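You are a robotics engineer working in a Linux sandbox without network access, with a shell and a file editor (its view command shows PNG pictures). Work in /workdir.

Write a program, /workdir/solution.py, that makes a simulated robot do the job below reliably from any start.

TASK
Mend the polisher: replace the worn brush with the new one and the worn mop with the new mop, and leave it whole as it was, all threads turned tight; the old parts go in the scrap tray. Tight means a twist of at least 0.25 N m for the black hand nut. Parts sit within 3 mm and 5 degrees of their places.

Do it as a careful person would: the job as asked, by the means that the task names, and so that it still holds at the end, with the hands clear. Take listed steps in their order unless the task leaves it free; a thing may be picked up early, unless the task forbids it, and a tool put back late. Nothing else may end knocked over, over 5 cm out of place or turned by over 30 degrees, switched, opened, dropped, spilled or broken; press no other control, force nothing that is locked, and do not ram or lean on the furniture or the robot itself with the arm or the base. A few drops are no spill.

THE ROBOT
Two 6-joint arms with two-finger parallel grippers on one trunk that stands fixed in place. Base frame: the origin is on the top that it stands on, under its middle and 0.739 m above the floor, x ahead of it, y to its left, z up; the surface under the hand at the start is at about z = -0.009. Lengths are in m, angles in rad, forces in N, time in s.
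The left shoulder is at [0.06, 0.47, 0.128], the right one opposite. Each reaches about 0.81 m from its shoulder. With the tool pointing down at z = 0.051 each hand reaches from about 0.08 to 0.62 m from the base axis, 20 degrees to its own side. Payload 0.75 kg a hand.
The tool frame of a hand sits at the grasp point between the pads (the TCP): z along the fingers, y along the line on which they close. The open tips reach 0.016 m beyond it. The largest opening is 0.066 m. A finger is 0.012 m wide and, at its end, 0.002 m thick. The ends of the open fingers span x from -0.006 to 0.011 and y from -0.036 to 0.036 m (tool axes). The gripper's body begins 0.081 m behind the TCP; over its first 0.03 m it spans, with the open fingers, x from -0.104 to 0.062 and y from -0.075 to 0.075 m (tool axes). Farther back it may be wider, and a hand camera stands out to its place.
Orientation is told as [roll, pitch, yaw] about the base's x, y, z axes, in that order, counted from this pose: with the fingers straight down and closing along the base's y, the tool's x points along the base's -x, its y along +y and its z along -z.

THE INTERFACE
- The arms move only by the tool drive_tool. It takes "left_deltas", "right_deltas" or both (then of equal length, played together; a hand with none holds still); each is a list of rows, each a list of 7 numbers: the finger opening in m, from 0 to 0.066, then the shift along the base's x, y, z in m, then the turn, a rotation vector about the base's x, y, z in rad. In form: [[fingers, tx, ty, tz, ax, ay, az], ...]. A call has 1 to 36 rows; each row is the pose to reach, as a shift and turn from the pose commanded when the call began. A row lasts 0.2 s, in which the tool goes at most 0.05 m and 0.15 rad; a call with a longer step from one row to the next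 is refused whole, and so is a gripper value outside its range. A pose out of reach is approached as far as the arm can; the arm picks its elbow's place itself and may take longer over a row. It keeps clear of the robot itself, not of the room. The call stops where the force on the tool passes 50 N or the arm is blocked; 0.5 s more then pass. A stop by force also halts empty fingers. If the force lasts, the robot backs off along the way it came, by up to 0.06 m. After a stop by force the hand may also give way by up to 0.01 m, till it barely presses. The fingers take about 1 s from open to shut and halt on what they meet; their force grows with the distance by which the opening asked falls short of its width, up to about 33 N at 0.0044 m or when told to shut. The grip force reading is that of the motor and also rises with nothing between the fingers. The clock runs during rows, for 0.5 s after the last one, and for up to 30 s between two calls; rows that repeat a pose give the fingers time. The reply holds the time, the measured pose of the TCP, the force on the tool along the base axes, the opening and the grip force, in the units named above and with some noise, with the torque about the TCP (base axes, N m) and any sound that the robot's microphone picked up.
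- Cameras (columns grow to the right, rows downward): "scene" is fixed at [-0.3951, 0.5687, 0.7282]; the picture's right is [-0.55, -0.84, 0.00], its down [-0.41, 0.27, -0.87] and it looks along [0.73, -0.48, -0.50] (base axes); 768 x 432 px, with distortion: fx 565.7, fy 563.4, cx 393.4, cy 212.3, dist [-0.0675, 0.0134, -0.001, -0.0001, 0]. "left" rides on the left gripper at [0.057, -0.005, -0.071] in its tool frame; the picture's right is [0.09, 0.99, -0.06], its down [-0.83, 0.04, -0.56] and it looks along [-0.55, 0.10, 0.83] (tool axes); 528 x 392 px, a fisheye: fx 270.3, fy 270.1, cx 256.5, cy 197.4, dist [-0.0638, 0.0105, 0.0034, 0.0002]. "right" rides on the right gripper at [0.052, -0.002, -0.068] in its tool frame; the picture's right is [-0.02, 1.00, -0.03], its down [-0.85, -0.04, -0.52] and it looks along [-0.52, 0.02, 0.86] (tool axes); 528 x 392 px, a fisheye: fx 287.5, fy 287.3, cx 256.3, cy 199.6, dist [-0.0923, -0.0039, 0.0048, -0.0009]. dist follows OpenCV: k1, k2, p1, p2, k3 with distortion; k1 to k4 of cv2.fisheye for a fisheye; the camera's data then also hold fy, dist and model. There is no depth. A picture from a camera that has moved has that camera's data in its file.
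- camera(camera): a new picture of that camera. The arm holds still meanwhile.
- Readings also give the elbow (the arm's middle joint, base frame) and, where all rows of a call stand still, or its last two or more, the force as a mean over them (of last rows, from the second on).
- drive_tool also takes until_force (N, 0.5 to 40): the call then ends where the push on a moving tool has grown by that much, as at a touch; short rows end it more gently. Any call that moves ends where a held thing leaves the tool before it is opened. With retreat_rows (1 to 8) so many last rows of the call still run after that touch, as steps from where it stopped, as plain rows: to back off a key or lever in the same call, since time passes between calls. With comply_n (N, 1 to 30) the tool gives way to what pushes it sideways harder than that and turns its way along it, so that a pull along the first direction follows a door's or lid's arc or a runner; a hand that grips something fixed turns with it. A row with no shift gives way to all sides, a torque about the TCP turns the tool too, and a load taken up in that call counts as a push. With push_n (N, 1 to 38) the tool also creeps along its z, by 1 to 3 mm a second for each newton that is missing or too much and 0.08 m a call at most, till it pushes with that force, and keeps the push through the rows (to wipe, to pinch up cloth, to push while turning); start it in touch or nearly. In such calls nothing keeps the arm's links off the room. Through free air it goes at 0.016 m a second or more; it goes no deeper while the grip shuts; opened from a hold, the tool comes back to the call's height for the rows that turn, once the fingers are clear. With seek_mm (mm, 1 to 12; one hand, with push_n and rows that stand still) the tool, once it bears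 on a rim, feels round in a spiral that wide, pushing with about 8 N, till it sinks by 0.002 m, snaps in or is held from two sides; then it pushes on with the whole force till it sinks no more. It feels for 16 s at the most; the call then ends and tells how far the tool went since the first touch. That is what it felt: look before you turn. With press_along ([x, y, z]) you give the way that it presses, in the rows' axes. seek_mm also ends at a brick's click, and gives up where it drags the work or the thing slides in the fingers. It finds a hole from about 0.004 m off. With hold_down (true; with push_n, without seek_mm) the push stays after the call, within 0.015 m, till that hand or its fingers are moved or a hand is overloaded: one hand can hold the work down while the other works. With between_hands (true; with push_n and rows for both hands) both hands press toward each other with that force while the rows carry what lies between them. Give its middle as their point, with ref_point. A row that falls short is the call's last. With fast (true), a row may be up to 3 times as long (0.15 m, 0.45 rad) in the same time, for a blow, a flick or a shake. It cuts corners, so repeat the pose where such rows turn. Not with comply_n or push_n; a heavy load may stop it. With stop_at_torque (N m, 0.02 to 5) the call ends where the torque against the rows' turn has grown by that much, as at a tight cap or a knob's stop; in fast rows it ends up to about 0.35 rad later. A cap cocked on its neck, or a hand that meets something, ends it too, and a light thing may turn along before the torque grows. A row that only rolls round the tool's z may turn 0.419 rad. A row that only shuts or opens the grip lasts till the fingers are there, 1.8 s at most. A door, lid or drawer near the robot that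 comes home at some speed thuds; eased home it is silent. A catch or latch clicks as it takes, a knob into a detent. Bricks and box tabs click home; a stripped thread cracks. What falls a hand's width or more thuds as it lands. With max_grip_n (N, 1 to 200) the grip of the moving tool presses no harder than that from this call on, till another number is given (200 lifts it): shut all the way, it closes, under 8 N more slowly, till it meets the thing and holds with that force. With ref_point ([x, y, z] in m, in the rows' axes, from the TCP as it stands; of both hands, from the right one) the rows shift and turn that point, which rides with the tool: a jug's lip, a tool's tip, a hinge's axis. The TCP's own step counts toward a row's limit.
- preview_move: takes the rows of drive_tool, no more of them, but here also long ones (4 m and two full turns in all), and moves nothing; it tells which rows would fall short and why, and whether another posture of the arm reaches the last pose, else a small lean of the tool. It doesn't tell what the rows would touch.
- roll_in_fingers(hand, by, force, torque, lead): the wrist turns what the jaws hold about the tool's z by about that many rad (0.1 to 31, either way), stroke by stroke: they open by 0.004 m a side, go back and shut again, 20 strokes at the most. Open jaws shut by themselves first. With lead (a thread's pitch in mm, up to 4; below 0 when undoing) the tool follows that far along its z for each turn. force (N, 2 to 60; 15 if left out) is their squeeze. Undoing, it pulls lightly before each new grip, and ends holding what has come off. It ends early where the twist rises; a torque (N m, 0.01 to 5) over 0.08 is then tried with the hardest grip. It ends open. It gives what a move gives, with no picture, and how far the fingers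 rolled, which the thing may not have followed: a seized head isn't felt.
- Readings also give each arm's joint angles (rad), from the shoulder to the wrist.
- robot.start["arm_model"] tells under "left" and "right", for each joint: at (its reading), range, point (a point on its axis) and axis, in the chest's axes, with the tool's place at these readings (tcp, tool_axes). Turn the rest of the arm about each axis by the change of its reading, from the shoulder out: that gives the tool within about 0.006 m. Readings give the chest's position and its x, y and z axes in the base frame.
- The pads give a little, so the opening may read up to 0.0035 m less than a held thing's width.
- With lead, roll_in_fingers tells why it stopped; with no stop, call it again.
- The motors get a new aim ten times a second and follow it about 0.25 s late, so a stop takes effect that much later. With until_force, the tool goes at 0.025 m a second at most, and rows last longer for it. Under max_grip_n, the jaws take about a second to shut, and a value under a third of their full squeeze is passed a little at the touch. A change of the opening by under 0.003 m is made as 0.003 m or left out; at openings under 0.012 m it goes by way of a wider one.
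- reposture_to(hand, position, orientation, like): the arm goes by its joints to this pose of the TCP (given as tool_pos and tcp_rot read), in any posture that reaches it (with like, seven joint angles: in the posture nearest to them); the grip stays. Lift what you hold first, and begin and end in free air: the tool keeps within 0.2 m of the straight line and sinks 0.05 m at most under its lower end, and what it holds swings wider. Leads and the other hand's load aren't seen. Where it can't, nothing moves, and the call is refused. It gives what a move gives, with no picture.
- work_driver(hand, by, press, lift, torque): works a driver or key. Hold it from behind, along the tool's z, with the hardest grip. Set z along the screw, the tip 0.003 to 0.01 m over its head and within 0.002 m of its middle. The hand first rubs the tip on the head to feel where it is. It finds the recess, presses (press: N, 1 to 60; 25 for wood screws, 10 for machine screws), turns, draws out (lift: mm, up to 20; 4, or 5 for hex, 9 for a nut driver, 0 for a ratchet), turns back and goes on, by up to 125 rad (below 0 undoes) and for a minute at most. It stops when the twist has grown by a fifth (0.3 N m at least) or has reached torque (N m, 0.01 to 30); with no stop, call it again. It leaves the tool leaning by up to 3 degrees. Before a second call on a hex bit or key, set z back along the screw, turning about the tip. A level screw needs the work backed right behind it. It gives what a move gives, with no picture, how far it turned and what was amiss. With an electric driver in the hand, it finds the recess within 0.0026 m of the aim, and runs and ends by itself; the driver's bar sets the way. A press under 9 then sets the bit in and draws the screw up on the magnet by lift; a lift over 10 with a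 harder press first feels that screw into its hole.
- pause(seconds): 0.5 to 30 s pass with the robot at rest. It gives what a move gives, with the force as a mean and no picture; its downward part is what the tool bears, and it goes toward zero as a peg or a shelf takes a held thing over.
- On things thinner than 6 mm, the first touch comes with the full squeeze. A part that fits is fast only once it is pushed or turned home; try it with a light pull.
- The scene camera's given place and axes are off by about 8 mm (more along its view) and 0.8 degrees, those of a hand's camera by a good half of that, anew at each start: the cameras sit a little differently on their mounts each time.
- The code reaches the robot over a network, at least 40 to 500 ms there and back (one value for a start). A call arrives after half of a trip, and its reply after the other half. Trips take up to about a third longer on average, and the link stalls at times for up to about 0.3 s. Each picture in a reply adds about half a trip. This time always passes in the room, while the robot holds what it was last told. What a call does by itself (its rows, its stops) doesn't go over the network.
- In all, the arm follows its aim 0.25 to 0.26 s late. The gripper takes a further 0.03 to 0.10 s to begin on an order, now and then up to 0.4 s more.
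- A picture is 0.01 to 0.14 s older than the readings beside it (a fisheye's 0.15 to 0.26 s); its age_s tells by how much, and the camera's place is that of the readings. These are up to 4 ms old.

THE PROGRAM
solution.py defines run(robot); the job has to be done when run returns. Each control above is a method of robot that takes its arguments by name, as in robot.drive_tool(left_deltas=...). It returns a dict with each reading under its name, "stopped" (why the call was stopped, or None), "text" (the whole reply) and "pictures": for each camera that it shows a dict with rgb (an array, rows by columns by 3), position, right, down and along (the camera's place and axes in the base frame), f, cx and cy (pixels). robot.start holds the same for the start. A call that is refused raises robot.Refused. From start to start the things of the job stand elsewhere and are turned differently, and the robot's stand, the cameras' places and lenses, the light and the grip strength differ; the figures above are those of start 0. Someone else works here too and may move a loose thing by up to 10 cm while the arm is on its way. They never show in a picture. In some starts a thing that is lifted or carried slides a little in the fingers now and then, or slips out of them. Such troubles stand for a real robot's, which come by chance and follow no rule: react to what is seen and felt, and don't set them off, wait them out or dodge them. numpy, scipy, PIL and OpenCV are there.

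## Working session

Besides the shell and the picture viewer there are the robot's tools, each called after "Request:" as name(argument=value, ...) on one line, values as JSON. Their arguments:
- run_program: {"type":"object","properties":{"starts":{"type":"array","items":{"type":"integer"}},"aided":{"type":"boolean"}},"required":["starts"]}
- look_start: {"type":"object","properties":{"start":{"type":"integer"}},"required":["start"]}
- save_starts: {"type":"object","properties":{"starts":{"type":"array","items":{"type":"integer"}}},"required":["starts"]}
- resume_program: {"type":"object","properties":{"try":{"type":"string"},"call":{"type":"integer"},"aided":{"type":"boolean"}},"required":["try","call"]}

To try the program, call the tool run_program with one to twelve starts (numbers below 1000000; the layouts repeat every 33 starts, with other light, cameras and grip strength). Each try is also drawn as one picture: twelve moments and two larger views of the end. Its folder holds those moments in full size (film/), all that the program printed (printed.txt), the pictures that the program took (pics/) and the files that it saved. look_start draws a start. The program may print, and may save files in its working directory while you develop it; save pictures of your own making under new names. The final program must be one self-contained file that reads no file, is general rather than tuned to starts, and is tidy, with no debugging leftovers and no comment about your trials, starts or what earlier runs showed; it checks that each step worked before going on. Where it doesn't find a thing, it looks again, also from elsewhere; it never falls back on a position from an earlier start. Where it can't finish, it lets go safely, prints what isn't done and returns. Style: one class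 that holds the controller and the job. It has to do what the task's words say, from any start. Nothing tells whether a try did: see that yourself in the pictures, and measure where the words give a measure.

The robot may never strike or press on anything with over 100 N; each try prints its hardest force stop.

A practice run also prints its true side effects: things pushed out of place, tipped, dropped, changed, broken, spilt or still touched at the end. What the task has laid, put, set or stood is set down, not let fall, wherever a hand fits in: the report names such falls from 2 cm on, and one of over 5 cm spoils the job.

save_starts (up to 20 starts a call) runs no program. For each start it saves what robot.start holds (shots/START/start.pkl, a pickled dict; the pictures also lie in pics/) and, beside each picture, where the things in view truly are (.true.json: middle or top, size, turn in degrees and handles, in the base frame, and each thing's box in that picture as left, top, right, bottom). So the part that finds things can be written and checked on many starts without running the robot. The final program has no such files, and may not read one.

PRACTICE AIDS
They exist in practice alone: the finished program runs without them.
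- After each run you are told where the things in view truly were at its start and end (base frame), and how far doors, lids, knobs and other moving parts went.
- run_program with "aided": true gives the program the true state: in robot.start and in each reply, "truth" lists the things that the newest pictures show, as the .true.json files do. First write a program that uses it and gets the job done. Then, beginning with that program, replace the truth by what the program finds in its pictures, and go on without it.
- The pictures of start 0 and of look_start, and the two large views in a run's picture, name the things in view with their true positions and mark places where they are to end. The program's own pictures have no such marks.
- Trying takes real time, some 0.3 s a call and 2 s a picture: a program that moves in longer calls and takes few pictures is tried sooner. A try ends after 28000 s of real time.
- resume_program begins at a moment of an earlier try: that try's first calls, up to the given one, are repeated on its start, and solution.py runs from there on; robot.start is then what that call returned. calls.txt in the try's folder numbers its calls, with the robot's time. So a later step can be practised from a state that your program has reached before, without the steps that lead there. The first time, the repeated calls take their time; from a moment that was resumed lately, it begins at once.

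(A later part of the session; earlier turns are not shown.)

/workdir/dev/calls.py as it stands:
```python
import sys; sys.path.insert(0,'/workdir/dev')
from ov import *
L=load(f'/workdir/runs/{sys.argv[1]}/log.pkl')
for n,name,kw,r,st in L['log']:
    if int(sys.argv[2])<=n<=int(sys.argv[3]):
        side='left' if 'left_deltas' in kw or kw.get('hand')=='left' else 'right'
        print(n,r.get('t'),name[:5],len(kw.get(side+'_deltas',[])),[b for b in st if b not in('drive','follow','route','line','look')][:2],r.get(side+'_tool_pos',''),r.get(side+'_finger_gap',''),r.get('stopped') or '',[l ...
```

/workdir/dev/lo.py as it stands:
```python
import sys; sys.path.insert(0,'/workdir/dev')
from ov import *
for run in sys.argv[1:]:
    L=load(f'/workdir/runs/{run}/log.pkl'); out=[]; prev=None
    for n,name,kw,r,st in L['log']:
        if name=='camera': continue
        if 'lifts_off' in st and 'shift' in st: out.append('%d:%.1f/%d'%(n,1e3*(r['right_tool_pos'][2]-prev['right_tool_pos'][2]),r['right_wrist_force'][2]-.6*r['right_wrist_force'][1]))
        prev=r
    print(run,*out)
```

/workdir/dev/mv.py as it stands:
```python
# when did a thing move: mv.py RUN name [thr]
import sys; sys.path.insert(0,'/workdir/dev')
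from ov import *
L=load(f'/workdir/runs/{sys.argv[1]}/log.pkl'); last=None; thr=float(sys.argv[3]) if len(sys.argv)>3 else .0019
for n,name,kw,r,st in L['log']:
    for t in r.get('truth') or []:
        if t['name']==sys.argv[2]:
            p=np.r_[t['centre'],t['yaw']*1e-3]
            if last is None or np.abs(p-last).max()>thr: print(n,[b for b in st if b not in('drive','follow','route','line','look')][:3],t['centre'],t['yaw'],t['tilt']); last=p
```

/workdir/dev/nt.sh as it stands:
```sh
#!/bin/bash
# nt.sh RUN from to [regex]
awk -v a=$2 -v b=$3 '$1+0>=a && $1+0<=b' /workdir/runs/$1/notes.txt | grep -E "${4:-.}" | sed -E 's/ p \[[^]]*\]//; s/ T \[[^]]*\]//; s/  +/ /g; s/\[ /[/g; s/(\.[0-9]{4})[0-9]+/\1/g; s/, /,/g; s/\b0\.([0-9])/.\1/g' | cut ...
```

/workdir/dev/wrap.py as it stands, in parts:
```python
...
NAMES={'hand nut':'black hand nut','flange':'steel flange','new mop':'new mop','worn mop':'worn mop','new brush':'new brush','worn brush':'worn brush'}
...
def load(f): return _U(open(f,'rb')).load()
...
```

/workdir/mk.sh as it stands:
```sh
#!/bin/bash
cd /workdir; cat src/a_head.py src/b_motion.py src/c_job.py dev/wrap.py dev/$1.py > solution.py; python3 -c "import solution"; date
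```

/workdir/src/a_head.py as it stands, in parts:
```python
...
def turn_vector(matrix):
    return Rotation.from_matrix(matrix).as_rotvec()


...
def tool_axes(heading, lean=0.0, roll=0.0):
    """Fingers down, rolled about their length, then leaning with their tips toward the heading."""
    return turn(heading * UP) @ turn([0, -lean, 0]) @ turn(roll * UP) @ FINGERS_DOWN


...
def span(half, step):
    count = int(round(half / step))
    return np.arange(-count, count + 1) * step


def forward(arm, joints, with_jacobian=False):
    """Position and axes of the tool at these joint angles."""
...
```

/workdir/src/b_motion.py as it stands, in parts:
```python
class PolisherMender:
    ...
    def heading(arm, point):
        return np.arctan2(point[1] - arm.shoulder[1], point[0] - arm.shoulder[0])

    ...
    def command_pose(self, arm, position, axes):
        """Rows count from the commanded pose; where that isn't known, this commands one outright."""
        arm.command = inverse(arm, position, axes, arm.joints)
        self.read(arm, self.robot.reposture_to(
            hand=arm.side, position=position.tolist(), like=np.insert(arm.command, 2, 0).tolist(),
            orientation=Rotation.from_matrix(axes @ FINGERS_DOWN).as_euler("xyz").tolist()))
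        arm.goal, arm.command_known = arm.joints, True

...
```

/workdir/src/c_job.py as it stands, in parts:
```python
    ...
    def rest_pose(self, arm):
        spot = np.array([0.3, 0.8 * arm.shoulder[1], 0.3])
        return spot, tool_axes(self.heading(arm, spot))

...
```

```bash
cd /workdir && python3 dev/calls.py 024_start15 545 553 | cut -c1-220;  python3 dev/calls.py 024_start15 580 596 | cut -c1-420; python3 dev/mv.py 024_start15 'steel flange' | tail -5; python3 - <<'E'
import sys; sys.path.insert(0,'dev')
from ov import *
L=load('runs/024_start15/log.pkl')
for n,name,kw,r,st in L['log']:
    if n in(552,587): print(np.array(kw['right_deltas']).round(3)[:8,1:])
E
cp runs/024_start15/film/11_*.png m1.png
```

```text
545 730.2 drive 5 ['shift', 'reach_down'] [0.0755, -0.0866, 0.0242] 0.0345  []
546 731.4 drive 2 ['centre', 'reach_down'] [0.0755, -0.0869, 0.0235] 0.0345  []
547 732.4 drive 2 ['centre', 'reach_down'] [0.0756, -0.0851, 0.0239] 0.0345  []
548 733.4 drive 2 ['shift', 'grasp'] [0.0759, -0.0841, 0.0219] 0.0345  []
549 734.5 drive 1 ['set_fingers', 'grasp'] [0.0756, -0.084, 0.0219] 0.0242  []
550 735.7 drive 3 ['shift', 'lift'] [0.0748, -0.0876, 0.0305] 0.0242  []
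551 None camer 0 ['check_grip', 'lift']    
552 738.8 drive 17 ['travel', 'slide_on'] [0.1458, -0.06, 0.2344] 0.0 stopped in row 9 (right hand): the held thing left the tool; the commanded pose is now the measured one ['heard: thud', 'stopped in row 9 (right hand)
553 739.6 drive 1 ['bear', 'let_go'] [0.3015, 0.3881, 0.3012] 0.0432  []
580 775.1 drive 3 ['roll', 'views_from'] [0.0951, -0.1566, 0.0784] 0.066  []
581 778.0 drive 7 ['travel', 'views_from'] [0.0523, -0.0587, 0.0802] 0.066  []
582 779.0 drive 3 ['roll', 'views_from'] [0.0527, -0.0595, 0.0787] 0.066  []
583 None camer 0 ['views_from', 'find_lying']    
584 780.4 drive 5 ['roll', 'views_from'] [0.0518, -0.0593, 0.0787] 0.066  []
585 None camer 0 ['views_from', 'find_lying']    
586 781.7 drive 3 ['roll', 'views_from'] [0.0518, -0.0593, 0.0787] 0.066  []
587 782.8 drive 12 ['travel', 'grasp'] [0.0515, -0.0593, 0.0788] 0.035  []
588 783.7 drive 1 ['bear', 'let_go'] [0.3005, 0.3896, 0.3029] 0.0573  []
589 784.7 drive 1 ['set_fingers', 'let_go'] [0.3005, 0.3895, 0.3028] 0.066  []
590 785.7 drive 2 ['let_go', 'free_hands'] [0.2996, 0.3897, 0.3114] 0.066  []
591 786.9 drive 3 ['travel', 'rest'] [0.3011, 0.3892, 0.3033] 0.066  []
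592 787.8 drive 1 ['bear', 'let_go'] [0.3009, 0.3892, 0.3037] 0.066  []
593 788.6 drive 1 ['set_fingers', 'let_go'] [0.3009, 0.3892, 0.3037] 0.066  []
594 789.6 drive 2 ['let_go', 'free_hands'] [0.3007, 0.3889, 0.3132] 0.066  []
595 790.9 drive 3 ['travel', 'rest'] [0.3027, 0.3877, 0.3024] 0.066  []
596 791.8 drive 1 ['bear', 'let_go'] [0.3025, 0.3876, 0.3022] 0.066  []
244 ['shift', 'lower', 'set_down'] [0.075, -0.089, 0.006] -70.0 1
245 ['shift', 'lower', 'set_down'] [0.075, -0.086, 0.006] -70.0 0
246 ['shift', 'lower', 'set_down'] [0.075, -0.084, 0.006] -70.0 0
550 ['shift', 'lift', 'pick_up'] [0.075, -0.087, 0.014] -70.0 1
552 ['travel', 'slide_on', 'mount'] [0.055, -0.059, 0.006] 136.0 0
[[-0.001 -0.001  0.021 -0.002  0.002  0.003]
 [-0.001 -0.003  0.043 -0.003  0.004  0.005]
 [-0.002 -0.004  0.064 -0.005  0.006  0.009]
 [ 0.012  0.     0.09  -0.003  0.006 -0.014]
 [ 0.025  0.005  0.116 -0.001  0.007 -0.036]
 [ 0.038  0.009  0.143  0.     0.007 -0.057]
 [ 0.052  0.015  0.159 -0.022  0.01  -0.079]
 [ 0.065  0.02   0.185 -0.02   0.01  -0.1  ]]
[[-0.    -0.    -0.     0.002 -0.002  0.084]
 [-0.    -0.    -0.001  0.004 -0.001  0.166]
 [-0.    -0.    -0.001  0.006 -0.003  0.25 ]
 [-0.    -0.    -0.001  0.008 -0.004  0.334]
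 [-0.    -0.    -0.001  0.01  -0.006  0.418]
 [ 0.     0.001  0.01   0.077 -0.009  0.331]
 [ 0.001  0.001  0.01   0.116 -0.008  0.25 ]
 [ 0.001  0.     0.01   0.154 -0.007  0.17 ]]
```

View /workdir/m1.png

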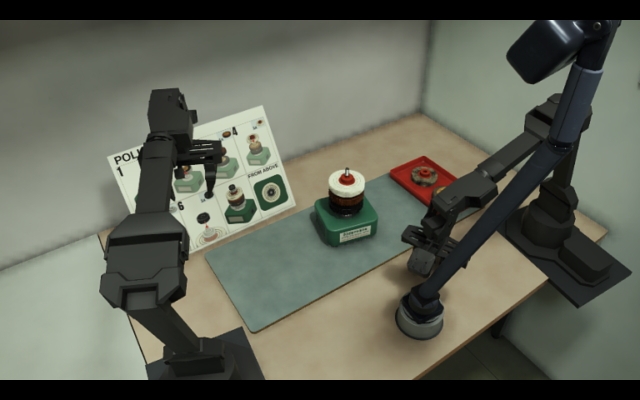

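```bash
cd /workdir && python3 - <<'E'
import sys; sys.path.insert(0,'dev')
from ov import *
L=load('runs/024_start15/log.pkl')
for n,name,kw,r,st in L['log']:
    if n in(581,582,584,586,587): print(n,r['right_joint angles'],r['right_tcp_rot'],{k:v for k,v in r.items() if not k.startswith(('left_','chest','truth','text','right_'))},[l for l in r['text'].split('\n') if not l.startswith(('left_','right_','t:','chest'))])
import glob,collections
for run in sorted(glob.glob('runs/02[34]_*')):
    L=load(run+'/log.pkl'); c=collections.defaultdict(list)
    for n,name,kw,r,st in L['log']:
        if name!='camera':
            for l in r['text'].split('\n'):
                if l.startswith(('left','right')) and not l.startswith(('left_','right_')): c[l[:150]].append(n)
    print(run,dict(c))
E
```

```text
581 [1.571, 0.265, 0.0, 1.724, 0.042, 1.147, -0.026] [0.038, -0.005, 1.58] {'stopped': None, 't': 778.0, "right joints allow a turn about the tool's z of": [0.349, -0.349]} ["right joints allow a turn about the tool's z of: [0.349, -0.349]"]
582 [1.571, 0.269, 0.0, 1.724, 0.038, 1.148, -0.539] [0.032, -0.019, 2.094] {'stopped': None, 't': 779.0, 'right hand out of reach, approached as far as the arm can': "row 2 (row 2: the arm would meet the robot's body; short by 0.0 m and 0.209 rad)", "right joints allow a turn about the tool's z of": [0.873, 0.0]} ["right hand out of reach, approached as far as the arm can: row 2 (row 2: the arm would meet the robot's body; short by 0.0 m and 0.209 rad)", "right joints allow a turn about the tool's z of: [0.873, 0.0]"]
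584 [1.574, 0.269, 0.0, 1.724, 0.037, 1.148, 0.33] [0.031, 0.011, 1.227] {'stopped': None, 't': 780.4, 'right hand out of reach, approached as far as the arm can': "row 3 (row 3: the arm would meet the robot's body; short by 0.0 m and 0.262 rad)", "right joints allow a turn about the tool's z of": [0.0, -0.698]} ["right hand out of reach, approached as far as the arm can: row 3 (row 3: the arm would meet the robot's body; short by 0.0 m and 0.262 rad)", "right joints allow a turn about the tool's z of: [0.0, -0.698]"]
586 [1.574, 0.269, 0.0, 1.724, 0.037, 1.148, -0.415] [0.031, -0.014, 1.972] {'stopped': None, 't': 781.7, "right joints allow a turn about the tool's z of": [0.698, 0.0]} ["right joints allow a turn about the tool's z of: [0.698, 0.0]"]
587 [1.574, 0.269, 0.0, 1.724, 0.04, 1.148, -0.536] [0.032, -0.019, 2.091] {'stopped': None, 't': 782.8, 'right hand out of reach, approached as far as the arm can': "row 2 (row 2: the arm would meet the robot's body; short by 0.0 m and 0.052 rad)", "right joints allow a turn about the tool's z of": [0.698, 0.0]} ["right hand out of reach, approached as far as the arm can: row 2 (row 2: the arm would meet the robot's body; short by 0.0 m and 0.052 rad)", "right joints allow a turn about the tool's z of: [0.698, 0.0]"]
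runs/023_start10 {"right joints allow a turn about the tool's z of: [2.967, -2.967]": [3, 5, 13, 19, 21, 23, 25, 47, 52, 53, 58, 59, 60, 61, 62, 63, 75, 81, 87, 89, 94, 96, 101, 107, 113, 115, 116, 117, 118, 123, 125, 126, 127, 128, 129, 130, 131, 132, 133, 134, 135, 136, 137, 138, 139, 140, 145, 146, 151, 152, 157, 158, 159, 160, 161, 162, 163, 164, 165, 166, 167, 168, 169, 170, 172, 173, 174, 175, 180, 181, 186, 187, 192, 193, 194, 195, 196, 197, 198, 199, 200, 201, 202, 204, 205, 206, 207, 208, 209, 210, 211, 212, 217, 218, 223, 224, 229, 230, 231, 232, 233, 234, 235, 236, 237, 238, 239, 240, 241, 242, 244, 245, 246, 247, 248, 249, 250, 251, 252, 253, 258, 259, 292, 293, 294, 295, 296, 301, 302, 337, 338, 339, 340, 341, 346, 347, 384, 389, 390, 395, 396, 397, 398, 399, 400, 401, 402, 403, 404, 405, 407, 409, 410, 411, 412, 413, 414, 415, 416, 417, 418, 419, 420, 421, 422, 423, 425, 426, 427, 428, 429, 430, 431, 432, 433, 434, 435, 437, 438, 439, 440, 441, 442, 443, 444, 445, 446, 447, 448, 449, 451, 452, 453, 454, 455, 456, 457, 458, 459, 460, 461, 462, 464, 465, 466, 467, 468, 469, 470, 471, 472, 473, 474, 475, 476, 477, 479, 480, 481, 482, 483, 484, 485, 486, 487, 488, 489, 490, 491, 496, 497, 498, 499, 500, 501, 502, 503, 504, 505, 506, 507, 512, 513, 518, 519, 520, 521, 522, 523, 524, 525, 526, 528, 530, 531, 532, 533, 534, 535, 536, 537, 538, 539, 540, 541, 542, 543, 544, 545, 546, 547, 549, 550, 551, 552, 553, 554, 555, 556, 557, 558, 559, 560, 561, 562, 564, 565, 566, 567, 568, 569, 570, 571, 572, 573, 574, 575, 576, 578, 579, 580, 581, 582, 583, 584, 585, 586, 587, 588, 589, 591, 592, 593, 594, 595, 596, 597, 598, 599, 600, 601, 602, 603, 604, 605, 606, 608, 609, 610, 611, 612, 613, 614, 615, 616, 617, 618, 619, 620, 621, 626, 627, 628, 629, 630, 631, 632, 633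, 634, 635, 636], "right joints allow a turn about the tool's z of: [2.094, -3.84]": [7], "right joints allow a turn about the tool's z of: [1.571, -4.363]": [9], "right joints allow a turn about the tool's z of: [2.269, -3.665]": [11, 50, 56, 143, 149, 155, 178, 184, 190, 215, 221, 227, 256, 299, 344, 387, 393, 510, 516], "right joints allow a turn about the tool's z of: [4.363, -1.571]": [15], "right joints allow a turn about the tool's z of: [3.84, -2.094]": [17], "left joints allow a turn about the tool's z of: [2.967, -2.967]": [26, 34, 40, 42, 44, 46, 260, 265, 266, 271, 272, 277, 278, 279, 280, 281, 282, 283, 284, 286, 287, 288, 290, 291, 303, 308, 309, 314, 315, 320, 321, 322, 323, 324, 325, 326, 327, 328, 329, 331, 332, 333, 335, 336, 348, 353, 354, 359, 360, 365, 366, 367, 368, 369, 370, 371, 372, 374, 375, 376, 377, 378, 379, 380, 381, 382, 383, 492, 493, 494, 495, 622, 623, 624, 625], "left joints allow a turn about the tool's z of: [2.094, -4.014]": [28], "left joints allow a turn about the tool's z of: [1.396, -4.538]": [30], "left joints allow a turn about the tool's z of: [2.269, -3.84]": [32], "left joints allow a turn about the tool's z of: [4.538, -1.396]": [36], "left joints allow a turn about the tool's z of: [4.014, -1.92]": [38], "right joints allow a turn about the tool's z of: [3.665, -2.269]": [48, 54, 141, 147, 153, 176, 182, 188, 213, 219, 225, 254, 297, 342, 385, 391, 508, 514], "right joints allow a turn about the tool's z of: [2.793, -3.142]": [65, 66, 67], "right joints allow a turn about the tool's z of: [3.142, -2.793]": [68, 69, 70], "right joints allow a turn about the tool's z of: [0.0, -5.934]": [71, 72, 77, 78, 83, 84, 90, 91], "right joints allow a turn about the tool's z of: [5.934, 0.0]": [73, 74, 79, 80, 85, 86, 92, 93], "right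 joints allow a turn about the tool's z of: [1.745, -4.189]": [97, 98, 103, 104, 109, 110, 119, 120], "right joints allow a turn about the tool's z of: [4.189, -1.745]": [99, 100, 105, 106, 111, 112, 121, 122], "right joints allow a turn about the tool's z of: [2.967, -0.524]": [171], "left joints allow a turn about the tool's z of: [2.269, -3.665]": [261, 267, 273, 304, 310, 316, 349, 355, 361], "left joints allow a turn about the tool's z of: [3.665, -2.269]": [263, 269, 275, 306, 312, 318, 351, 357, 363]}
runs/023_start11 {"right joints allow a turn about the tool's z of: [2.967, -2.967]": [3, 5, 13, 19, 21, 23, 25, 47, 52, 53, 58, 59, 60, 61, 62, 63, 69, 75, 77, 82, 84, 89, 95, 97, 98, 99, 100, 105, 107, 108, 109, 110, 115, 117, 118, 119, 120, 121, 122, 127, 129, 130, 131, 132, 133, 134, 135, 140, 142, 143, 144, 145, 150, 152, 153, 154, 155, 156, 161, 163, 164, 165, 166, 167, 168, 173, 175, 176, 177, 178, 179, 184, 186, 187, 188, 189, 190, 191, 192, 193, 194, 195, 196, 197, 198, 203, 204, 209, 210, 215, 216, 217, 218, 219, 220, 221, 222, 223, 224, 225, 226, 227, 228, 229, 230, 231, 232, 233, 234, 239, 240, 245, 246, 251, 252, 253, 254, 255, 256, 257, 258, 259, 260, 261, 262, 263, 264, 266, 267, 268, 269, 270, 271, 272, 273, 274, 279, 280, 285, 286, 291, 292, 293, 294, 295, 296, 297, 298, 299, 300, 301, 302, 303, 304, 305, 306, 307, 309, 310, 311, 312, 313, 314, 320, 321, 322, 323, 324, 325, 331, 332, 333, 334, 335, 336, 342, 343, 344, 345, 346, 347, 348, 349, 350, 351, 352, 357, 358, 363, 364, 369, 370, 375, 380, 381, 382, 383, 384, 425, 430, 431, 436, 437, 438, 444, 446, 448, 449, 450, 451, 452, 453, 454, 455, 456, 457, 458, 459, 460, 461, 462, 463, 464, 465, 466, 467, 472, 473, 516, 521, 522, 527, 528, 529, 530, 531, 532, 533, 535, 540, 541, 543, 544, 545, 550, 551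, 556, 557, 558, 559, 560, 561, 562, 564, 566, 567, 568, 569, 570, 571, 572, 573, 574, 575, 576, 577, 578, 579, 580, 581, 582, 587, 588, 593, 594, 595, 596, 597, 598, 599, 601, 606, 607, 609, 610, 611, 616, 617, 622, 623, 624, 625, 626, 627, 628, 629, 630, 631, 633, 635, 636, 637, 638, 639, 640, 641, 642, 643, 644, 645, 646, 647, 652, 653, 658, 659, 660, 661, 662, 663, 664, 666, 668, 669, 670, 671, 672, 673, 674, 675, 676, 677, 678, 679, 680, 681, 682, 683, 684, 685, 690, 691, 692, 693, 694, 695, 703, 711, 713, 714, 721, 723, 724, 731, 739, 747, 749, 750, 751, 758, 760, 767, 775, 777, 785, 787, 788, 789, 790, 791, 803, 805, 806, 807, 808, 809, 810, 811, 812, 821, 823, 824, 825, 826, 831, 836, 837, 838, 839], "right joints allow a turn about the tool's z of: [2.094, -3.84]": [7], "right joints allow a turn about the tool's z of: [1.571, -4.363]": [9], "right joints allow a turn about the tool's z of: [2.269, -3.665]": [11, 50, 56, 201, 207, 213, 237, 243, 249, 277, 283, 289, 355, 361, 367, 373, 428, 434, 470, 519, 525, 548, 554, 585, 591, 614, 620, 650, 656, 688, 829], "right joints allow a turn about the tool's z of: [4.363, -1.571]": [15], "right joints allow a turn about the tool's z of: [3.84, -2.094]": [17], "left joints allow a turn about the tool's z of: [2.967, -2.967]": [26, 34, 40, 42, 44, 46, 315, 316, 317, 318, 326, 327, 328, 329, 337, 338, 339, 340, 376, 377, 378, 379, 385, 390, 391, 396, 397, 402, 403, 404, 405, 406, 407, 408, 409, 410, 411, 412, 413, 415, 416, 417, 418, 419, 420, 421, 422, 423, 424, 474, 479, 480, 485, 486, 491, 504, 505, 506, 507, 508, 509, 510, 511, 512, 513, 514, 515, 536, 537, 538, 539, 602, 603, 605, 832, 833, 834, 835], "left joints allow a turn about the tool's z of: [2.094, -4.014]": [28], "left joints allow a turn about the tool's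 z of: [1.396, -4.538]": [30], "left joints allow a turn about the tool's z of: [2.269, -3.84]": [32], "left joints allow a turn about the tool's z of: [4.538, -1.396]": [36], "left joints allow a turn about the tool's z of: [4.014, -1.92]": [38], "right joints allow a turn about the tool's z of: [3.665, -2.269]": [48, 54, 199, 205, 211, 235, 241, 247, 275, 281, 287, 353, 359, 365, 371, 426, 432, 468, 517, 523, 546, 552, 583, 589, 612, 618, 648, 654, 686, 827], "right joints allow a turn about the tool's z of: [0.0, -5.934]": [65, 66, 71, 72, 728, 729, 730, 736, 744, 745, 746, 755, 764, 765, 766, 772, 773, 774], "right joints allow a turn about the tool's z of: [5.934, 0.0]": [67, 68, 73, 74, 725, 726, 727, 733, 734, 735, 741, 742, 743, 752, 753, 754, 761, 762, 763, 769, 770, 771, 778, 779, 780], "right joints allow a turn about the tool's z of: [1.222, -4.712]": [78, 79], "right joints allow a turn about the tool's z of: [4.712, -1.222]": [80, 81], "right joints allow a turn about the tool's z of: [1.745, -4.189]": [85, 86, 91, 92, 101, 102, 111, 112, 123, 124, 136, 137, 146, 147, 157, 158, 169, 170, 180, 181, 700, 701, 702, 708, 709, 710, 718, 719, 720], "right joints allow a turn about the tool's z of: [4.189, -1.745]": [87, 88, 93, 94, 103, 104, 113, 114, 125, 126, 138, 139, 148, 149, 159, 160, 171, 172, 182, 183, 697, 698, 699, 705, 706, 707, 715, 716, 717], "left joints allow a turn about the tool's z of: [2.269, -3.665]": [386, 392, 398, 475, 481, 487], "left joints allow a turn about the tool's z of: [3.665, -2.269]": [388, 394, 400, 477, 483, 489], "right joints allow a turn about the tool's z of: [2.967, -1.396]": [439, 440, 441, 442, 443], "left joints allow a turn about the tool's z of: [2.793, -3.316]": [492, 493, 494, 495, 496, 497, 498, 499, 500, 501, 502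], "left joints allow a turn about the tool's z of: [3.142, -2.967]": [604], "right joints allow a turn about the tool's z of: [0.175, -5.934]": [737, 738, 756, 757], "right joints allow a turn about the tool's z of: [3.142, -2.967]": [781, 782, 783], "right joints allow a turn about the tool's z of: [2.967, -3.142]": [792, 793, 813, 814], "right joints allow a turn about the tool's z of: [2.793, -3.142]": [794, 795, 796, 797, 798, 799, 800, 801, 802, 815, 816, 817, 818, 819, 820]}
runs/023_start12 {"right joints allow a turn about the tool's z of: [2.967, -2.967]": [3, 5, 13, 19, 21, 23, 25, 47, 52, 53, 58, 59, 60, 61, 62, 64, 75, 77, 78, 79, 80, 85, 87, 92, 94, 95, 96, 97, 98, 103, 105, 106, 111, 113, 114, 119, 121, 122, 123, 124, 125, 126, 131, 133, 134, 135, 136, 137, 138, 139, 140, 141, 146, 148, 149, 150, 151, 152, 153, 154, 155, 156, 160, 165, 166, 171, 172, 177, 178, 179, 180, 181, 182, 183, 184, 185, 186, 187, 188, 189, 190, 191, 194, 195, 200, 201, 206, 207, 212, 213, 214, 215, 216, 217, 218, 219, 220, 221, 222, 223, 225, 226, 227, 228, 229, 230, 231, 232, 233, 238, 239, 244, 245, 250, 251, 252, 253, 254, 255, 256, 257, 258, 259, 260, 261, 262, 263, 264, 265, 266, 268, 269, 270, 271, 272, 276, 281, 282, 317, 322, 323, 328, 329, 330, 331, 332, 333, 334, 335, 336, 337, 339, 341, 342, 343, 344, 345, 346, 347, 348, 349, 350, 351, 352, 353, 354, 355, 356, 357, 358, 359, 360, 361, 362, 367, 368, 407, 412, 413, 418, 419, 420, 421, 422, 423, 424, 426, 428, 429, 430, 431, 432, 433, 434, 435, 436, 437, 438, 439, 440, 441, 442, 443, 444, 445, 446, 447, 448, 449, 454, 455, 460, 461, 462, 463, 464, 465, 466, 467, 469, 471, 472, 473, 474, 475, 476, 477, 478, 479, 480, 481, 482, 483, 484, 485, 486, 487, 488, 489, 490, 491, 496, 497, 502, 503, 504, 505, 506, 507, 508, 513, 514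, 515, 516, 517, 522, 523, 528, 529, 530, 531, 532, 533, 539, 540, 541, 542, 543, 548, 549, 554, 555, 556, 557, 558, 559, 560, 566, 567, 568, 569, 570, 575, 576, 581, 582, 583, 584, 585, 586, 587, 588, 589, 595, 596, 597, 598], "right joints allow a turn about the tool's z of: [2.094, -3.84]": [7], "right joints allow a turn about the tool's z of: [1.571, -4.363]": [9], "right joints allow a turn about the tool's z of: [2.269, -3.665]": [11, 50, 56, 163, 169, 175, 198, 204, 210, 236, 242, 248, 279, 320, 326, 365, 410, 416, 452, 458, 494, 500, 520, 526, 546, 552, 573, 579], "right joints allow a turn about the tool's z of: [4.363, -1.571]": [15], "right joints allow a turn about the tool's z of: [3.84, -2.094]": [17], "left joints allow a turn about the tool's z of: [2.967, -2.967]": [26, 34, 40, 42, 44, 46, 283, 288, 289, 294, 295, 300, 301, 302, 303, 304, 305, 306, 308, 309, 310, 311, 312, 313, 314, 315, 316, 369, 374, 375, 380, 381, 386, 387, 388, 389, 390, 391, 392, 393, 394, 396, 397, 398, 399, 400, 401, 402, 403, 404, 405, 406, 509, 510, 511, 512, 535, 536, 537, 538, 562, 563, 564, 565, 591, 592, 593, 594], "left joints allow a turn about the tool's z of: [2.094, -4.014]": [28], "left joints allow a turn about the tool's z of: [1.396, -4.538]": [30], "left joints allow a turn about the tool's z of: [2.269, -3.84]": [32], "left joints allow a turn about the tool's z of: [4.538, -1.396]": [36], "left joints allow a turn about the tool's z of: [4.014, -1.92]": [38], "right joints allow a turn about the tool's z of: [3.665, -2.269]": [48, 54, 161, 167, 173, 196, 202, 208, 234, 240, 246, 277, 318, 324, 363, 408, 414, 450, 456, 492, 498, 518, 524, 544, 550, 571, 577], "right joints allow a turn about the tool's z of: [2.793, -3.142]": [65, 66, 67], "right joints allow a turn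 about the tool's z of: [3.142, -2.793]": [68, 69, 70], "right joints allow a turn about the tool's z of: [0.0, -5.934]": [71, 72, 81, 82], "right joints allow a turn about the tool's z of: [5.934, 0.0]": [73, 74, 83, 84], "right joints allow a turn about the tool's z of: [0.873, -5.061]": [88, 89], "right joints allow a turn about the tool's z of: [5.061, -0.873]": [90, 91], "right joints allow a turn about the tool's z of: [1.92, -4.014]": [99, 100, 107, 108, 115, 116, 127, 128, 142, 143], "right joints allow a turn about the tool's z of: [4.014, -1.92]": [101, 102, 109, 110, 117, 118, 129, 130, 144, 145], "right joints allow a turn about the tool's z of: [3.142, -2.967]": [157, 158, 159, 192, 193, 273, 274, 275], "left joints allow a turn about the tool's z of: [2.269, -3.665]": [284, 290, 296, 370, 376, 382], "left joints allow a turn about the tool's z of: [3.665, -2.269]": [286, 292, 298, 372, 378, 384]}
< truncated lines 9-17 >
... 261, 262, 267, 268, 269, 270, 271, 272, 273, 274, 275, 276, 277, 278, 279, 281, 282, 283, 284, 285, 286, 287, 288, 293, 294, 299, 300, 305, 306, 307, 308, 309, 310, 311, 312, 313, 314, 315, 316, 317, 328, 333, 334, 372, 377, 378, 383, 384, 385, 386, 387, 388, 389, 390, 391, 392, 394, 400, 401, 403, 404, 405, 410, 411, 416, 417, 418, 419, 420, 421, 422, 424, 426, 427, 428, 429, 430, 431, 432, 433, 434, 435, 436, 437, 438, 439, 440, 441, 442, 443, 444, 445, 446, 447, 448, 453, 454, 491, 496, 497, 502, 503, 504, 509, 511, 513, 514, 515, 516, 517, 518, 519, 520, 521, 522, 523, 524, 525, 526, 527, 528, 529, 530, 531, 536, 537, 542, 543, 544, 545, 546, 547, 548, 549, 550, 552, 558, 559, 561, 562, 563, 568, 569, 574, 575, 580], "right joints allow a turn about the tool's z of: [2.094, -3.84]": [7], "right joints allow a turn about the tool's z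 of: [1.571, -4.363]": [9], "right joints allow a turn about the tool's z of: [2.269, -3.665]": [11, 50, 56, 104, 105, 111, 112, 117, 118, 127, 128, 140, 141, 150, 151, 162, 163, 172, 173, 183, 184, 194, 195, 216, 222, 228, 253, 259, 265, 291, 297, 303, 331, 375, 381, 408, 414, 451, 494, 500, 534, 540, 566, 572, 578], "right joints allow a turn about the tool's z of: [4.363, -1.571]": [15], "right joints allow a turn about the tool's z of: [3.84, -2.094]": [17], "left joints allow a turn about the tool's z of: [2.967, -2.967]": [26, 34, 40, 42, 44, 46, 335, 340, 341, 346, 347, 352, 353, 354, 355, 356, 357, 358, 359, 360, 362, 363, 364, 365, 368, 369, 370, 371, 395, 396, 398, 399, 455, 460, 461, 466, 467, 472, 473, 474, 475, 476, 477, 478, 479, 481, 489, 490, 553, 554, 556, 557, 588, 589, 590, 591, 592, 593, 594, 595, 596, 597, 598, 599, 600, 601, 602, 603, 604, 605, 606, 607, 608, 609, 610, 611, 612, 613, 614, 615], "left joints allow a turn about the tool's z of: [2.094, -4.014]": [28], "left joints allow a turn about the tool's z of: [1.396, -4.538]": [30], "left joints allow a turn about the tool's z of: [2.269, -3.84]": [32], "left joints allow a turn about the tool's z of: [4.538, -1.396]": [36], "left joints allow a turn about the tool's z of: [4.014, -1.92]": [38], "right joints allow a turn about the tool's z of: [3.665, -2.269]": [48, 54, 106, 107, 113, 114, 119, 120, 129, 130, 142, 143, 152, 153, 164, 165, 174, 175, 185, 186, 196, 197, 214, 220, 226, 251, 257, 263, 289, 295, 301, 329, 373, 379, 406, 412, 449, 492, 498, 532, 538, 564, 570, 576], "right joints allow a turn about the tool's z of: [2.793, -3.142]": [66, 67, 68], "right joints allow a turn about the tool's z of: [3.142, -2.793]": [69, 70, 71], "right joints allow a turn about the tool's z of: [0.0,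 -5.934]": [72, 73, 81, 82, 89, 90], "right joints allow a turn about the tool's z of: [5.934, 0.0]": [74, 75, 83, 84, 91, 92], "right joints allow a turn about the tool's z of: [0.698, -5.236]": [98, 99], "right joints allow a turn about the tool's z of: [5.236, -0.698]": [100, 101], "right joints allow a turn about the tool's z of: [4.014, -1.92]": [318], "right joints allow a turn about the tool's z of: [3.84, -2.269]": [320], "right joints allow a turn about the tool's z of: [3.491, -2.618]": [321, 322, 323, 324, 325, 326, 327], "left joints allow a turn about the tool's z of: [2.269, -3.665]": [336, 342, 348, 456, 462, 468], "left joints allow a turn about the tool's z of: [3.665, -2.269]": [338, 344, 350, 458, 464, 470], "left joints allow a turn about the tool's z of: [1.047, -2.967]": [366, 367], "left joints allow a turn about the tool's z of: [1.222, -2.967]": [482, 483, 484, 485, 486, 487, 488], "right joints allow a turn about the tool's z of: [2.967, -1.396]": [505, 506, 507, 508], "right joints allow a turn about the tool's z of: [0.349, -0.349]": [581], "right hand out of reach, approached as far as the arm can: row 2 (row 2: the arm would meet the robot's body; short by 0.0 m and 0.209 rad)": [582], "right joints allow a turn about the tool's z of: [0.873, 0.0]": [582], "right hand out of reach, approached as far as the arm can: row 3 (row 3: the arm would meet the robot's body; short by 0.0 m and 0.262 rad)": [584], "right joints allow a turn about the tool's z of: [0.0, -0.698]": [584], "right joints allow a turn about the tool's z of: [0.698, 0.0]": [586, 587], "right hand out of reach, approached as far as the arm can: row 2 (row 2: the arm would meet the robot's body; short by 0.0 m and 0.052 rad)": [587]}
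runs/024_start4 {"right joints allow a turn about the tool's z of: [2.967, -2.967]": [3, 5, 13, 19, 21, 23, 25, 47, 52, 53, 58, 59, 60, 61, 62, 63, 75, 81, 83, 88, 90, 91, 92, 97, 99, 100, 101, 102, 103, 104, 105, 106, 111, 113, 114, 119, 121, 122, 123, 124, 125, 126, 131, 133, 134, 135, 136, 137, 138, 139, 144, 146, 147, 148, 149, 154, 156, 157, 158, 159, 160, 161, 162, 163, 164, 165, 166, 168, 169, 170, 171, 175, 180, 181, 186, 187, 192, 193, 194, 195, 196, 197, 198, 199, 200, 201, 202, 203, 208, 209, 211, 216, 217, 222, 223, 228, 229, 230, 231, 232, 233, 234, 235, 236, 237, 238, 239, 241, 245, 246, 248, 253, 254, 259, 260, 265, 266, 267, 268, 269, 270, 271, 272, 273, 274, 275, 276, 277, 289, 294, 295, 332, 337, 338, 343, 344, 345, 346, 347, 348, 349, 350, 351, 353, 355, 356, 357, 358, 359, 360, 361, 362, 363, 364, 365, 366, 367, 368, 369, 370, 371, 372, 373, 374, 375, 376, 377, 378, 383, 384, 419, 424, 425, 430, 431, 432, 433, 434, 435, 436, 437, 439, 441, 442, 443, 444, 445, 446, 447, 448, 449, 450, 451, 452, 453, 454, 455, 456, 457, 458, 459, 460, 461, 466, 467, 472, 473, 474, 478, 480, 482, 483, 484, 485, 486, 487, 488, 489, 490, 491, 492, 493, 494, 495, 496, 501, 502, 507, 509, 513, 515, 517, 518, 519, 520, 521, 522, 523, 524, 525, 526, 527, 528, 529, 530, 531, 532, 533, 538, 539, 540, 541, 542, 543, 544, 545, 553, 555, 556, 563, 571, 573, 574, 575, 576, 577, 584, 586, 587, 588, 589, 590, 597, 599, 600, 607, 609, 610, 611, 612, 619, 621, 622, 629, 631, 632, 633, 640, 642, 643, 650, 652, 653, 661, 663, 664, 665, 666, 668, 669, 670, 671, 672, 673, 687, 689, 690, 691, 692, 693, 696, 697, 698, 699, 700, 701, 706, 712, 713, 714, 715], "right joints allow a turn about the tool's z of: [2.094, -3.84]": [7, 93, 94, 107, 108, 115, 116, 127, 128, 140, 141, 150, 151, 550, 551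, 552, 560, 561, 562, 568, 569, 570, 581, 582, 583], "right joints allow a turn about the tool's z of: [1.571, -4.363]": [9, 626, 627, 628, 637, 638, 639, 647, 648, 649], "right joints allow a turn about the tool's z of: [2.269, -3.665]": [11, 50, 56, 178, 184, 190, 214, 220, 226, 251, 257, 263, 292, 335, 341, 381, 422, 428, 464, 470, 499, 505, 536, 704], "right joints allow a turn about the tool's z of: [4.363, -1.571]": [15, 623, 624, 625, 634, 635, 636, 644, 645, 646, 654, 655, 656], "right joints allow a turn about the tool's z of: [3.84, -2.094]": [17, 95, 96, 109, 110, 117, 118, 129, 130, 142, 143, 152, 153, 547, 548, 549, 557, 558, 559, 565, 566, 567, 578, 579, 580], "left joints allow a turn about the tool's z of: [2.967, -2.967]": [26, 34, 40, 42, 44, 46, 296, 301, 302, 307, 308, 313, 314, 315, 316, 317, 318, 319, 320, 321, 323, 324, 325, 326, 327, 328, 329, 330, 331, 385, 390, 391, 396, 397, 402, 403, 404, 405, 406, 407, 408, 410, 411, 412, 413, 414, 415, 416, 417, 418, 707, 708, 710, 711], "left joints allow a turn about the tool's z of: [2.094, -4.014]": [28], "left joints allow a turn about the tool's z of: [1.396, -4.538]": [30], "left joints allow a turn about the tool's z of: [2.269, -3.84]": [32], "left joints allow a turn about the tool's z of: [4.538, -1.396]": [36], "left joints allow a turn about the tool's z of: [4.014, -1.92]": [38], "right joints allow a turn about the tool's z of: [3.665, -2.269]": [48, 54, 176, 182, 188, 212, 218, 224, 249, 255, 261, 290, 333, 339, 379, 420, 426, 462, 468, 497, 503, 534, 702], "right joints allow a turn about the tool's z of: [2.793, -3.142]": [65, 66, 67, 676, 677, 678, 679, 680, 681, 682, 685, 686], "right joints allow a turn about the tool's z of: [3.142, -2.793]": [68, 69, 70], "right joints allow a turn about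 the tool's z of: [0.0, -5.934]": [71, 72, 77, 78, 594, 604, 616], "right joints allow a turn about the tool's z of: [5.934, 0.0]": [73, 74, 79, 80, 591, 592, 593, 601, 602, 603, 613, 614, 615], "right joints allow a turn about the tool's z of: [0.524, -5.411]": [84, 85], "right joints allow a turn about the tool's z of: [5.411, -0.524]": [86, 87], "right joints allow a turn about the tool's z of: [2.967, -3.142]": [167, 172, 173, 174, 204, 205, 206, 207, 210, 242, 243, 244, 247, 475, 476, 477, 508, 510, 511, 512, 674, 675, 694, 695], "right joints allow a turn about the tool's z of: [4.538, -1.571]": [278, 280], "right joints allow a turn about the tool's z of: [4.014, -1.92]": [282, 283, 284, 285, 286, 287, 288], "left joints allow a turn about the tool's z of: [2.269, -3.665]": [297, 303, 309, 386, 392, 398], "left joints allow a turn about the tool's z of: [3.665, -2.269]": [299, 305, 311, 388, 394, 400], "right joints allow a turn about the tool's z of: [0.175, -5.934]": [595, 596, 605, 606, 617, 618], "right joints allow a turn about the tool's z of: [2.443, -3.491]": [657, 658, 659], "right joints allow a turn about the tool's z of: [2.793, -3.316]": [683], "right joints allow a turn about the tool's z of: [2.618, -3.316]": [684]}
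runs/024_start9 {"right joints allow a turn about the tool's z of: [2.967, -2.967]": [3, 5, 13, 19, 21, 23, 25, 47, 52, 53, 58, 59, 60, 61, 62, 63, 65, 76, 78, 83, 85, 86, 87, 92, 94, 95, 100, 102, 103, 104, 105, 106, 107, 108, 109, 110, 115, 117, 118, 119, 120, 121, 122, 123, 124, 125, 130, 132, 133, 134, 135, 136, 137, 142, 144, 145, 146, 147, 152, 154, 155, 156, 157, 158, 159, 164, 166, 167, 168, 169, 170, 171, 172, 173, 178, 180, 181, 182, 183, 184, 185, 186, 200, 201, 206, 207, 212, 213, 214, 215, 216, 217, 218, 219, 220, 221, 222, 223, 224, 225, 226, 227, 232, 233, 238, 239, 244, 245, 250, 251, 252, 253, 254, 255, 256, 257, 258, 259, 260, 262, 263, 264, 265, 266, 267, 268, 269, 270, 275, 276, 281, 282, 287, 288, 289, 290, 291, 292, 293, 294, 295, 296, 297, 298, 299, 302, 303, 304, 308, 309, 310, 311, 316, 317, 355, 360, 366, 367, 369, 370, 371, 374, 376, 377, 378, 379, 380, 381, 382, 383, 384, 385, 386, 387, 388, 389, 390, 391, 392, 393, 394, 395, 396, 397, 402, 403, 441, 446, 447, 452, 460, 466, 467, 469, 470, 471, 476, 477, 482, 483, 484, 488, 490, 492, 493, 494, 495, 496, 497, 498, 499, 500, 501, 502, 503, 504, 505, 506, 507, 508, 509, 510, 515, 516, 521, 523, 525, 532, 534, 535, 536, 537, 538, 539, 540, 541, 542, 543, 544, 545, 546, 548, 549, 550, 551, 552, 553, 554, 555, 556, 557, 558, 559, 560, 561, 562, 567, 568, 573, 579, 581, 583, 584, 585, 586, 587, 588, 589, 590, 591, 592, 593, 594, 595, 596, 597, 598, 599, 604, 605, 606, 607, 608, 609, 611, 618, 620, 627, 629, 630, 637, 639, 646, 648, 655, 657, 658, 665, 667, 668, 669, 670, 671, 678, 680, 687, 689, 690, 691, 699, 701, 702, 703, 704, 705, 706, 708, 709, 710, 711, 712, 713, 714, 715, 716, 717, 718, 732, 734, 735, 736, 737, 738, 739, 753, 755, 756, 757, 758, 759, 760, 761, 778, 783, 789, 790, 791, 792], "right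 joints allow a turn about the tool's z of: [2.094, -3.84]": [7], "right joints allow a turn about the tool's z of: [1.571, -4.363]": [9, 675, 676, 677, 684, 685, 686], "right joints allow a turn about the tool's z of: [2.269, -3.665]": [11, 50, 56, 198, 204, 210, 236, 242, 248, 273, 279, 285, 314, 358, 364, 400, 444, 450, 474, 480, 513, 519, 565, 571, 602, 781], "right joints allow a turn about the tool's z of: [4.363, -1.571]": [15, 672, 673, 674, 681, 682, 683, 692, 693, 694], "right joints allow a turn about the tool's z of: [3.84, -2.094]": [17], "left joints allow a turn about the tool's z of: [2.967, -2.967]": [26, 34, 40, 42, 44, 46, 318, 323, 324, 329, 330, 335, 336, 337, 338, 339, 340, 341, 342, 343, 345, 346, 347, 348, 349, 350, 351, 352, 353, 354, 404, 409, 410, 415, 416, 421, 422, 423, 424, 425, 426, 427, 428, 430, 431, 432, 433, 434, 435, 436, 437, 438, 439, 440, 461, 462, 464, 465, 784, 785, 787, 788], "left joints allow a turn about the tool's z of: [2.094, -4.014]": [28], "left joints allow a turn about the tool's z of: [1.396, -4.538]": [30], "left joints allow a turn about the tool's z of: [2.269, -3.84]": [32], "left joints allow a turn about the tool's z of: [4.538, -1.396]": [36], "left joints allow a turn about the tool's z of: [4.014, -1.92]": [38], "right joints allow a turn about the tool's z of: [3.665, -2.269]": [48, 54, 196, 202, 208, 234, 240, 246, 271, 277, 283, 312, 356, 362, 398, 442, 448, 472, 478, 511, 517, 563, 569, 600, 779], "right joints allow a turn about the tool's z of: [2.793, -3.142]": [66, 67, 68, 721, 722, 723, 724, 725, 726, 727, 730, 731, 742, 743, 744, 745, 746, 747, 748, 764, 765, 766, 767, 768, 769, 770, 773, 774, 775, 776, 777], "right joints allow a turn about the tool's z of: [3.142, -2.793]": [69, 70, 71], "right joints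 allow a turn about the tool's z of: [0.0, -5.934]": [72, 73, 79, 80, 88, 89, 634, 643, 652, 662], "right joints allow a turn about the tool's z of: [5.934, 0.0]": [74, 75, 81, 82, 90, 91, 631, 632, 633, 640, 641, 642, 649, 650, 651, 659, 660, 661], "right joints allow a turn about the tool's z of: [1.745, -4.189]": [96, 97, 111, 112, 126, 127, 138, 139, 148, 149, 160, 161, 174, 175, 615, 616, 617, 624, 625, 626], "right joints allow a turn about the tool's z of: [4.189, -1.745]": [98, 99, 113, 114, 128, 129, 140, 141, 150, 151, 162, 163, 176, 177, 612, 613, 614, 621, 622, 623], "right joints allow a turn about the tool's z of: [3.142, -2.967]": [187, 188, 189, 190, 191, 192, 193, 194, 195, 228, 229, 230, 231, 300, 305, 306, 307, 361, 368, 372, 453, 454, 455, 456, 457, 458, 459, 485, 486, 487, 522, 524, 526, 527, 528, 529, 530, 574, 575, 576, 577, 578], "left joints allow a turn about the tool's z of: [2.269, -3.665]": [319, 325, 331, 405, 411, 417], "left joints allow a turn about the tool's z of: [3.665, -2.269]": [321, 327, 333, 407, 413, 419], "right joints allow a turn about the tool's z of: [0.175, -5.934]": [635, 636, 644, 645, 653, 654, 663, 664], "right joints allow a turn about the tool's z of: [3.491, -2.443]": [695, 696, 697], "right joints allow a turn about the tool's z of: [2.967, -3.142]": [719, 720, 740, 741, 762, 763], "right joints allow a turn about the tool's z of: [2.793, -3.316]": [728, 749, 750, 751, 752, 771, 772], "right joints allow a turn about the tool's z of: [2.618, -3.316]": [729]}
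```

```bash
cd /workdir
sed -i "s/not l.startswith(('left','right','t:','chest'))/not l.startswith(('left_','right_','left joints','right joints','t:','chest'))/" dev/calls.py
cat > dev/sl.py <<'E'
# slips in runs
import sys,glob; sys.path.insert(0,'/workdir/dev')
from ov import *
for run in sys.argv[1:]:
    L=load(run+'/log.pkl'); G=L['log']; T={}
    for i,(n,name,kw,r,st) in enumerate(G):
        old=dict(T)
        for t in r.get('truth') or []: T[t['name']]=t
        if 'left the tool' in (r.get('stopped') or ''):
            side='left' if 'left_deltas' in kw else 'right'; prev=[g for g in G[:i] if g[1]!='camera'][-1][3]
            k=min([k for k in old if k in NAMES.values()],key=lambda k:np.linalg.norm(np.array(old[k]['centre'])-prev[side+'_tool_pos']))
            after=[t for g in G[i+1:] for t in g[3].get('truth') or [] if t['name']==k][0]
            print(run[5:],n,side,k,st[4:6],r['stopped'][8:17],'thud'*('thud' in r['text']),'hand',np.round(r[side+'_tool_pos'],2),'from',old[k]['centre'],'to',after['centre'],after['tilt'])
E
python3 dev/sl.py runs/018_* runs/019_* runs/02[0-4]_*
```

```text
Traceback (most recent call last):
  File "/workdir/dev/sl.py", line 12, in <module>
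    after=[t for g in G[i+1:] for t in g[3].get('truth') or [] if t['name']==k][0]
          ~~~~~~~~~~~~~~~~~~~~~~~~~~~~~~~~~~~~~~~~~~~~~~~~~~~~~~~~~~~~~~~~~~~~~^^^
IndexError: list index out of range
```

```bash
cd /workdir && python3 dev/sl.py runs/019_* runs/02[0-4]_*
```

```text
019_start8 379 left new brush ['travel', 'set_down'] in row 8   hand [0.19 0.13 0.09] from [0.296, 0.196, 0.023] to [0.231, 0.16, 0.018] 0
019_start8 492 right new brush ['travel', 'slide_on'] in row 6   hand [0.13 0.02 0.17] from [0.121, 0.021, 0.014] to [0.119, 0.018, 0.009] 0
023_start10 286 left new brush ['travel', 'set_down'] in row 5   hand [0.3  0.11 0.1 ] from [0.374, 0.123, 0.029] to [0.366, 0.123, 0.022] 0
023_start10 331 left new brush ['travel', 'set_down'] in row 5   hand [0.3  0.11 0.1 ] from [0.364, 0.124, 0.027] to [0.36, 0.126, 0.022] 0
023_start11 535 right new mop ['travel', 'slide_on'] in row 5   hand [0.15 0.02 0.15] from [0.129, 0.016, 0.023] to [0.13, 0.016, 0.013] 0
023_start11 601 right steel flange ['travel', 'slide_on'] in row 6   hand [ 0.13 -0.09  0.15] from [0.106, -0.099, 0.017] to [0.101, -0.096, 0.005] 0
024_start15 394 right new brush ['travel', 'slide_on'] in row 5   hand [0.13 0.01 0.16] from [0.116, 0.013, 0.021] to [0.121, 0.016, 0.016] 0
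024_start15 552 right steel flange ['travel', 'slide_on'] in row 9  thud hand [ 0.15 -0.06  0.23] from [0.075, -0.087, 0.014] to [0.055, -0.059, 0.006] 0
024_start9 460 right new mop ['line', 'shift'] in row 3   hand [ 0.13 -0.02  0.05] from [0.128, -0.017, 0.014] to [0.13, -0.019, 0.014] 0
```

```bash
cd /workdir && dev/nt.sh 024_start9 452 460 'lying|grasp|STOP' | cut -c1-190; python3 dev/calls.py 024_start9 457 460 | cut -c1-120; python3 dev/lo.py 024_start4 024_start9 024_start10 024_start12 024_start14 024_start15; for s in 9 14; do python3 dev/mv.py 024_start$s 'black disc brush' 0.0009; done
```

```text
452 660.2 lying new mop [.1378 -.0241 .0295 0. 0. ] [.8226] [.6712] ([.129,-.02,.014],[-.001,.03],13.0,0)
458 668.4 grasp e [-.5 1.6 .3] [.9 .1 -.2] F [-.6 -1.7 6.1] gap .0456 [.129,-.018,.014] [-.001,.03] 13.0 0
460 671.7 STOP stopped in row 3 (right hand): the held thing left the tool; the commanded pose is now the measured one ['drive','follow','follow','route','line','shift']
457 667.2 drive 2 ['centre', 'reach_down'] [0.1288, -0.0213, 0.0394] 0.0456  []
458 668.4 drive 2 ['shift', 'grasp'] [0.1289, -0.0202, 0.0388] 0.0456  []
459 669.7 drive 1 ['set_fingers', 'grasp'] [0.1279, -0.0192, 0.039] 0.03  []
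460 671.7 drive 3 ['shift', 'lift'] [0.1283, -0.0203, 0.0512] 0.0 stopped in row 3 (right hand): the held thing left the
024_start4 124:0.2/-11 137:0.1/-7 147:0.0/-5 164:19.7/-3
024_start9 123:0.2/-16 135:0.1/-7 145:0.2/-19 157:0.1/-5 171:0.0/-10 183:15.4/-1
024_start10 112:-0.1/-1 124:0.0/-7 134:10.5/1
024_start12 126:0.2/-8 140:0.0/-4 155:0.3/-6 169:7.2/-3
024_start14 106:0.0/-10 116:0.0/-5 127:0.0/-10 140:0.0/-4 150:0.1/-10 161:0.4/-7 171:0.1/-7 181:12.7/0
024_start15 124:0.2/-12 137:0.1/-8 147:0.1/-9 159:0.1/-17 169:0.1/-12 180:0.2/-17 191:0.1/-6 202:12.3/-5
1 ['command_pose', 'survey', 'attempt'] [0.363, -0.042, 0.109] -80.0 0
634 ['roll', 'stroke', 'run_nut_down'] [0.363, -0.041, 0.109] -80.0 0
652 ['roll', 'stroke', 'run_nut_down'] [0.363, -0.041, 0.109] -81.0 0
662 ['roll', 'stroke', 'run_nut_down'] [0.363, -0.04, 0.109] -81.0 0
718 ['roll', 'tighten_nut', 'run_nut_down'] [0.364, -0.04, 0.109] -81.0 0
1 ['command_pose', 'survey', 'attempt'] [0.356, -0.103, 0.096] -94.0 0
163 ['set_fingers', 'lifts_off', 'unscrew_nut'] [0.356, -0.103, 0.096] -95.0 0
171 ['shift', 'lifts_off', 'unscrew_nut'] [0.356, -0.102, 0.096] -95.0 0
214 ['draw_up', 'remove', 'attempt'] [0.356, -0.103, 0.096] -95.0 0
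250 ['draw_up', 'remove', 'attempt'] [0.356, -0.102, 0.096] -95.0 0
604 ['roll', 'stroke', 'run_nut_down'] [0.357, -0.102, 0.096] -95.0 0
```

```bash
cd /workdir && cat > dev/x10.py <<'E'
def experiment(m):
    arm=m.right; m.command_pose(arm,*m.rest_pose(arm)); o,A=forward(arm,arm.command); out=open('pv.txt','w')
    def pv(p,R):
        return m.robot.preview_move(right_deltas=[[float(v) for v in (.035,*(p-o),*turn_vector(R@A.T))]])
    for p in ([.11,-.15,.02],[.03,-.03,.02]):
        p=np.array(p); r=pv(p,tool_axes(m.heading(arm,p),0,0)); print({k:v for k,v in r.items() if k!='truth'},file=out)
    for ang in (-135,-90,-45,0,45):
        for rad in (.07,.09,.11):
            for z in (.02,.08):
                p=np.r_[rad*np.cos(np.radians(ang)),rad*np.sin(np.radians(ang)),z]
                print(ang,rad,z,''.join('x' if 'meet' in pv(p,tool_axes(m.heading(arm,p)+s,.1))['text'] else '.' for s in span(2.4,.4)),file=out,flush=True)
E
./mk.sh x10
```

```text
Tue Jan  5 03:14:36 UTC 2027
```

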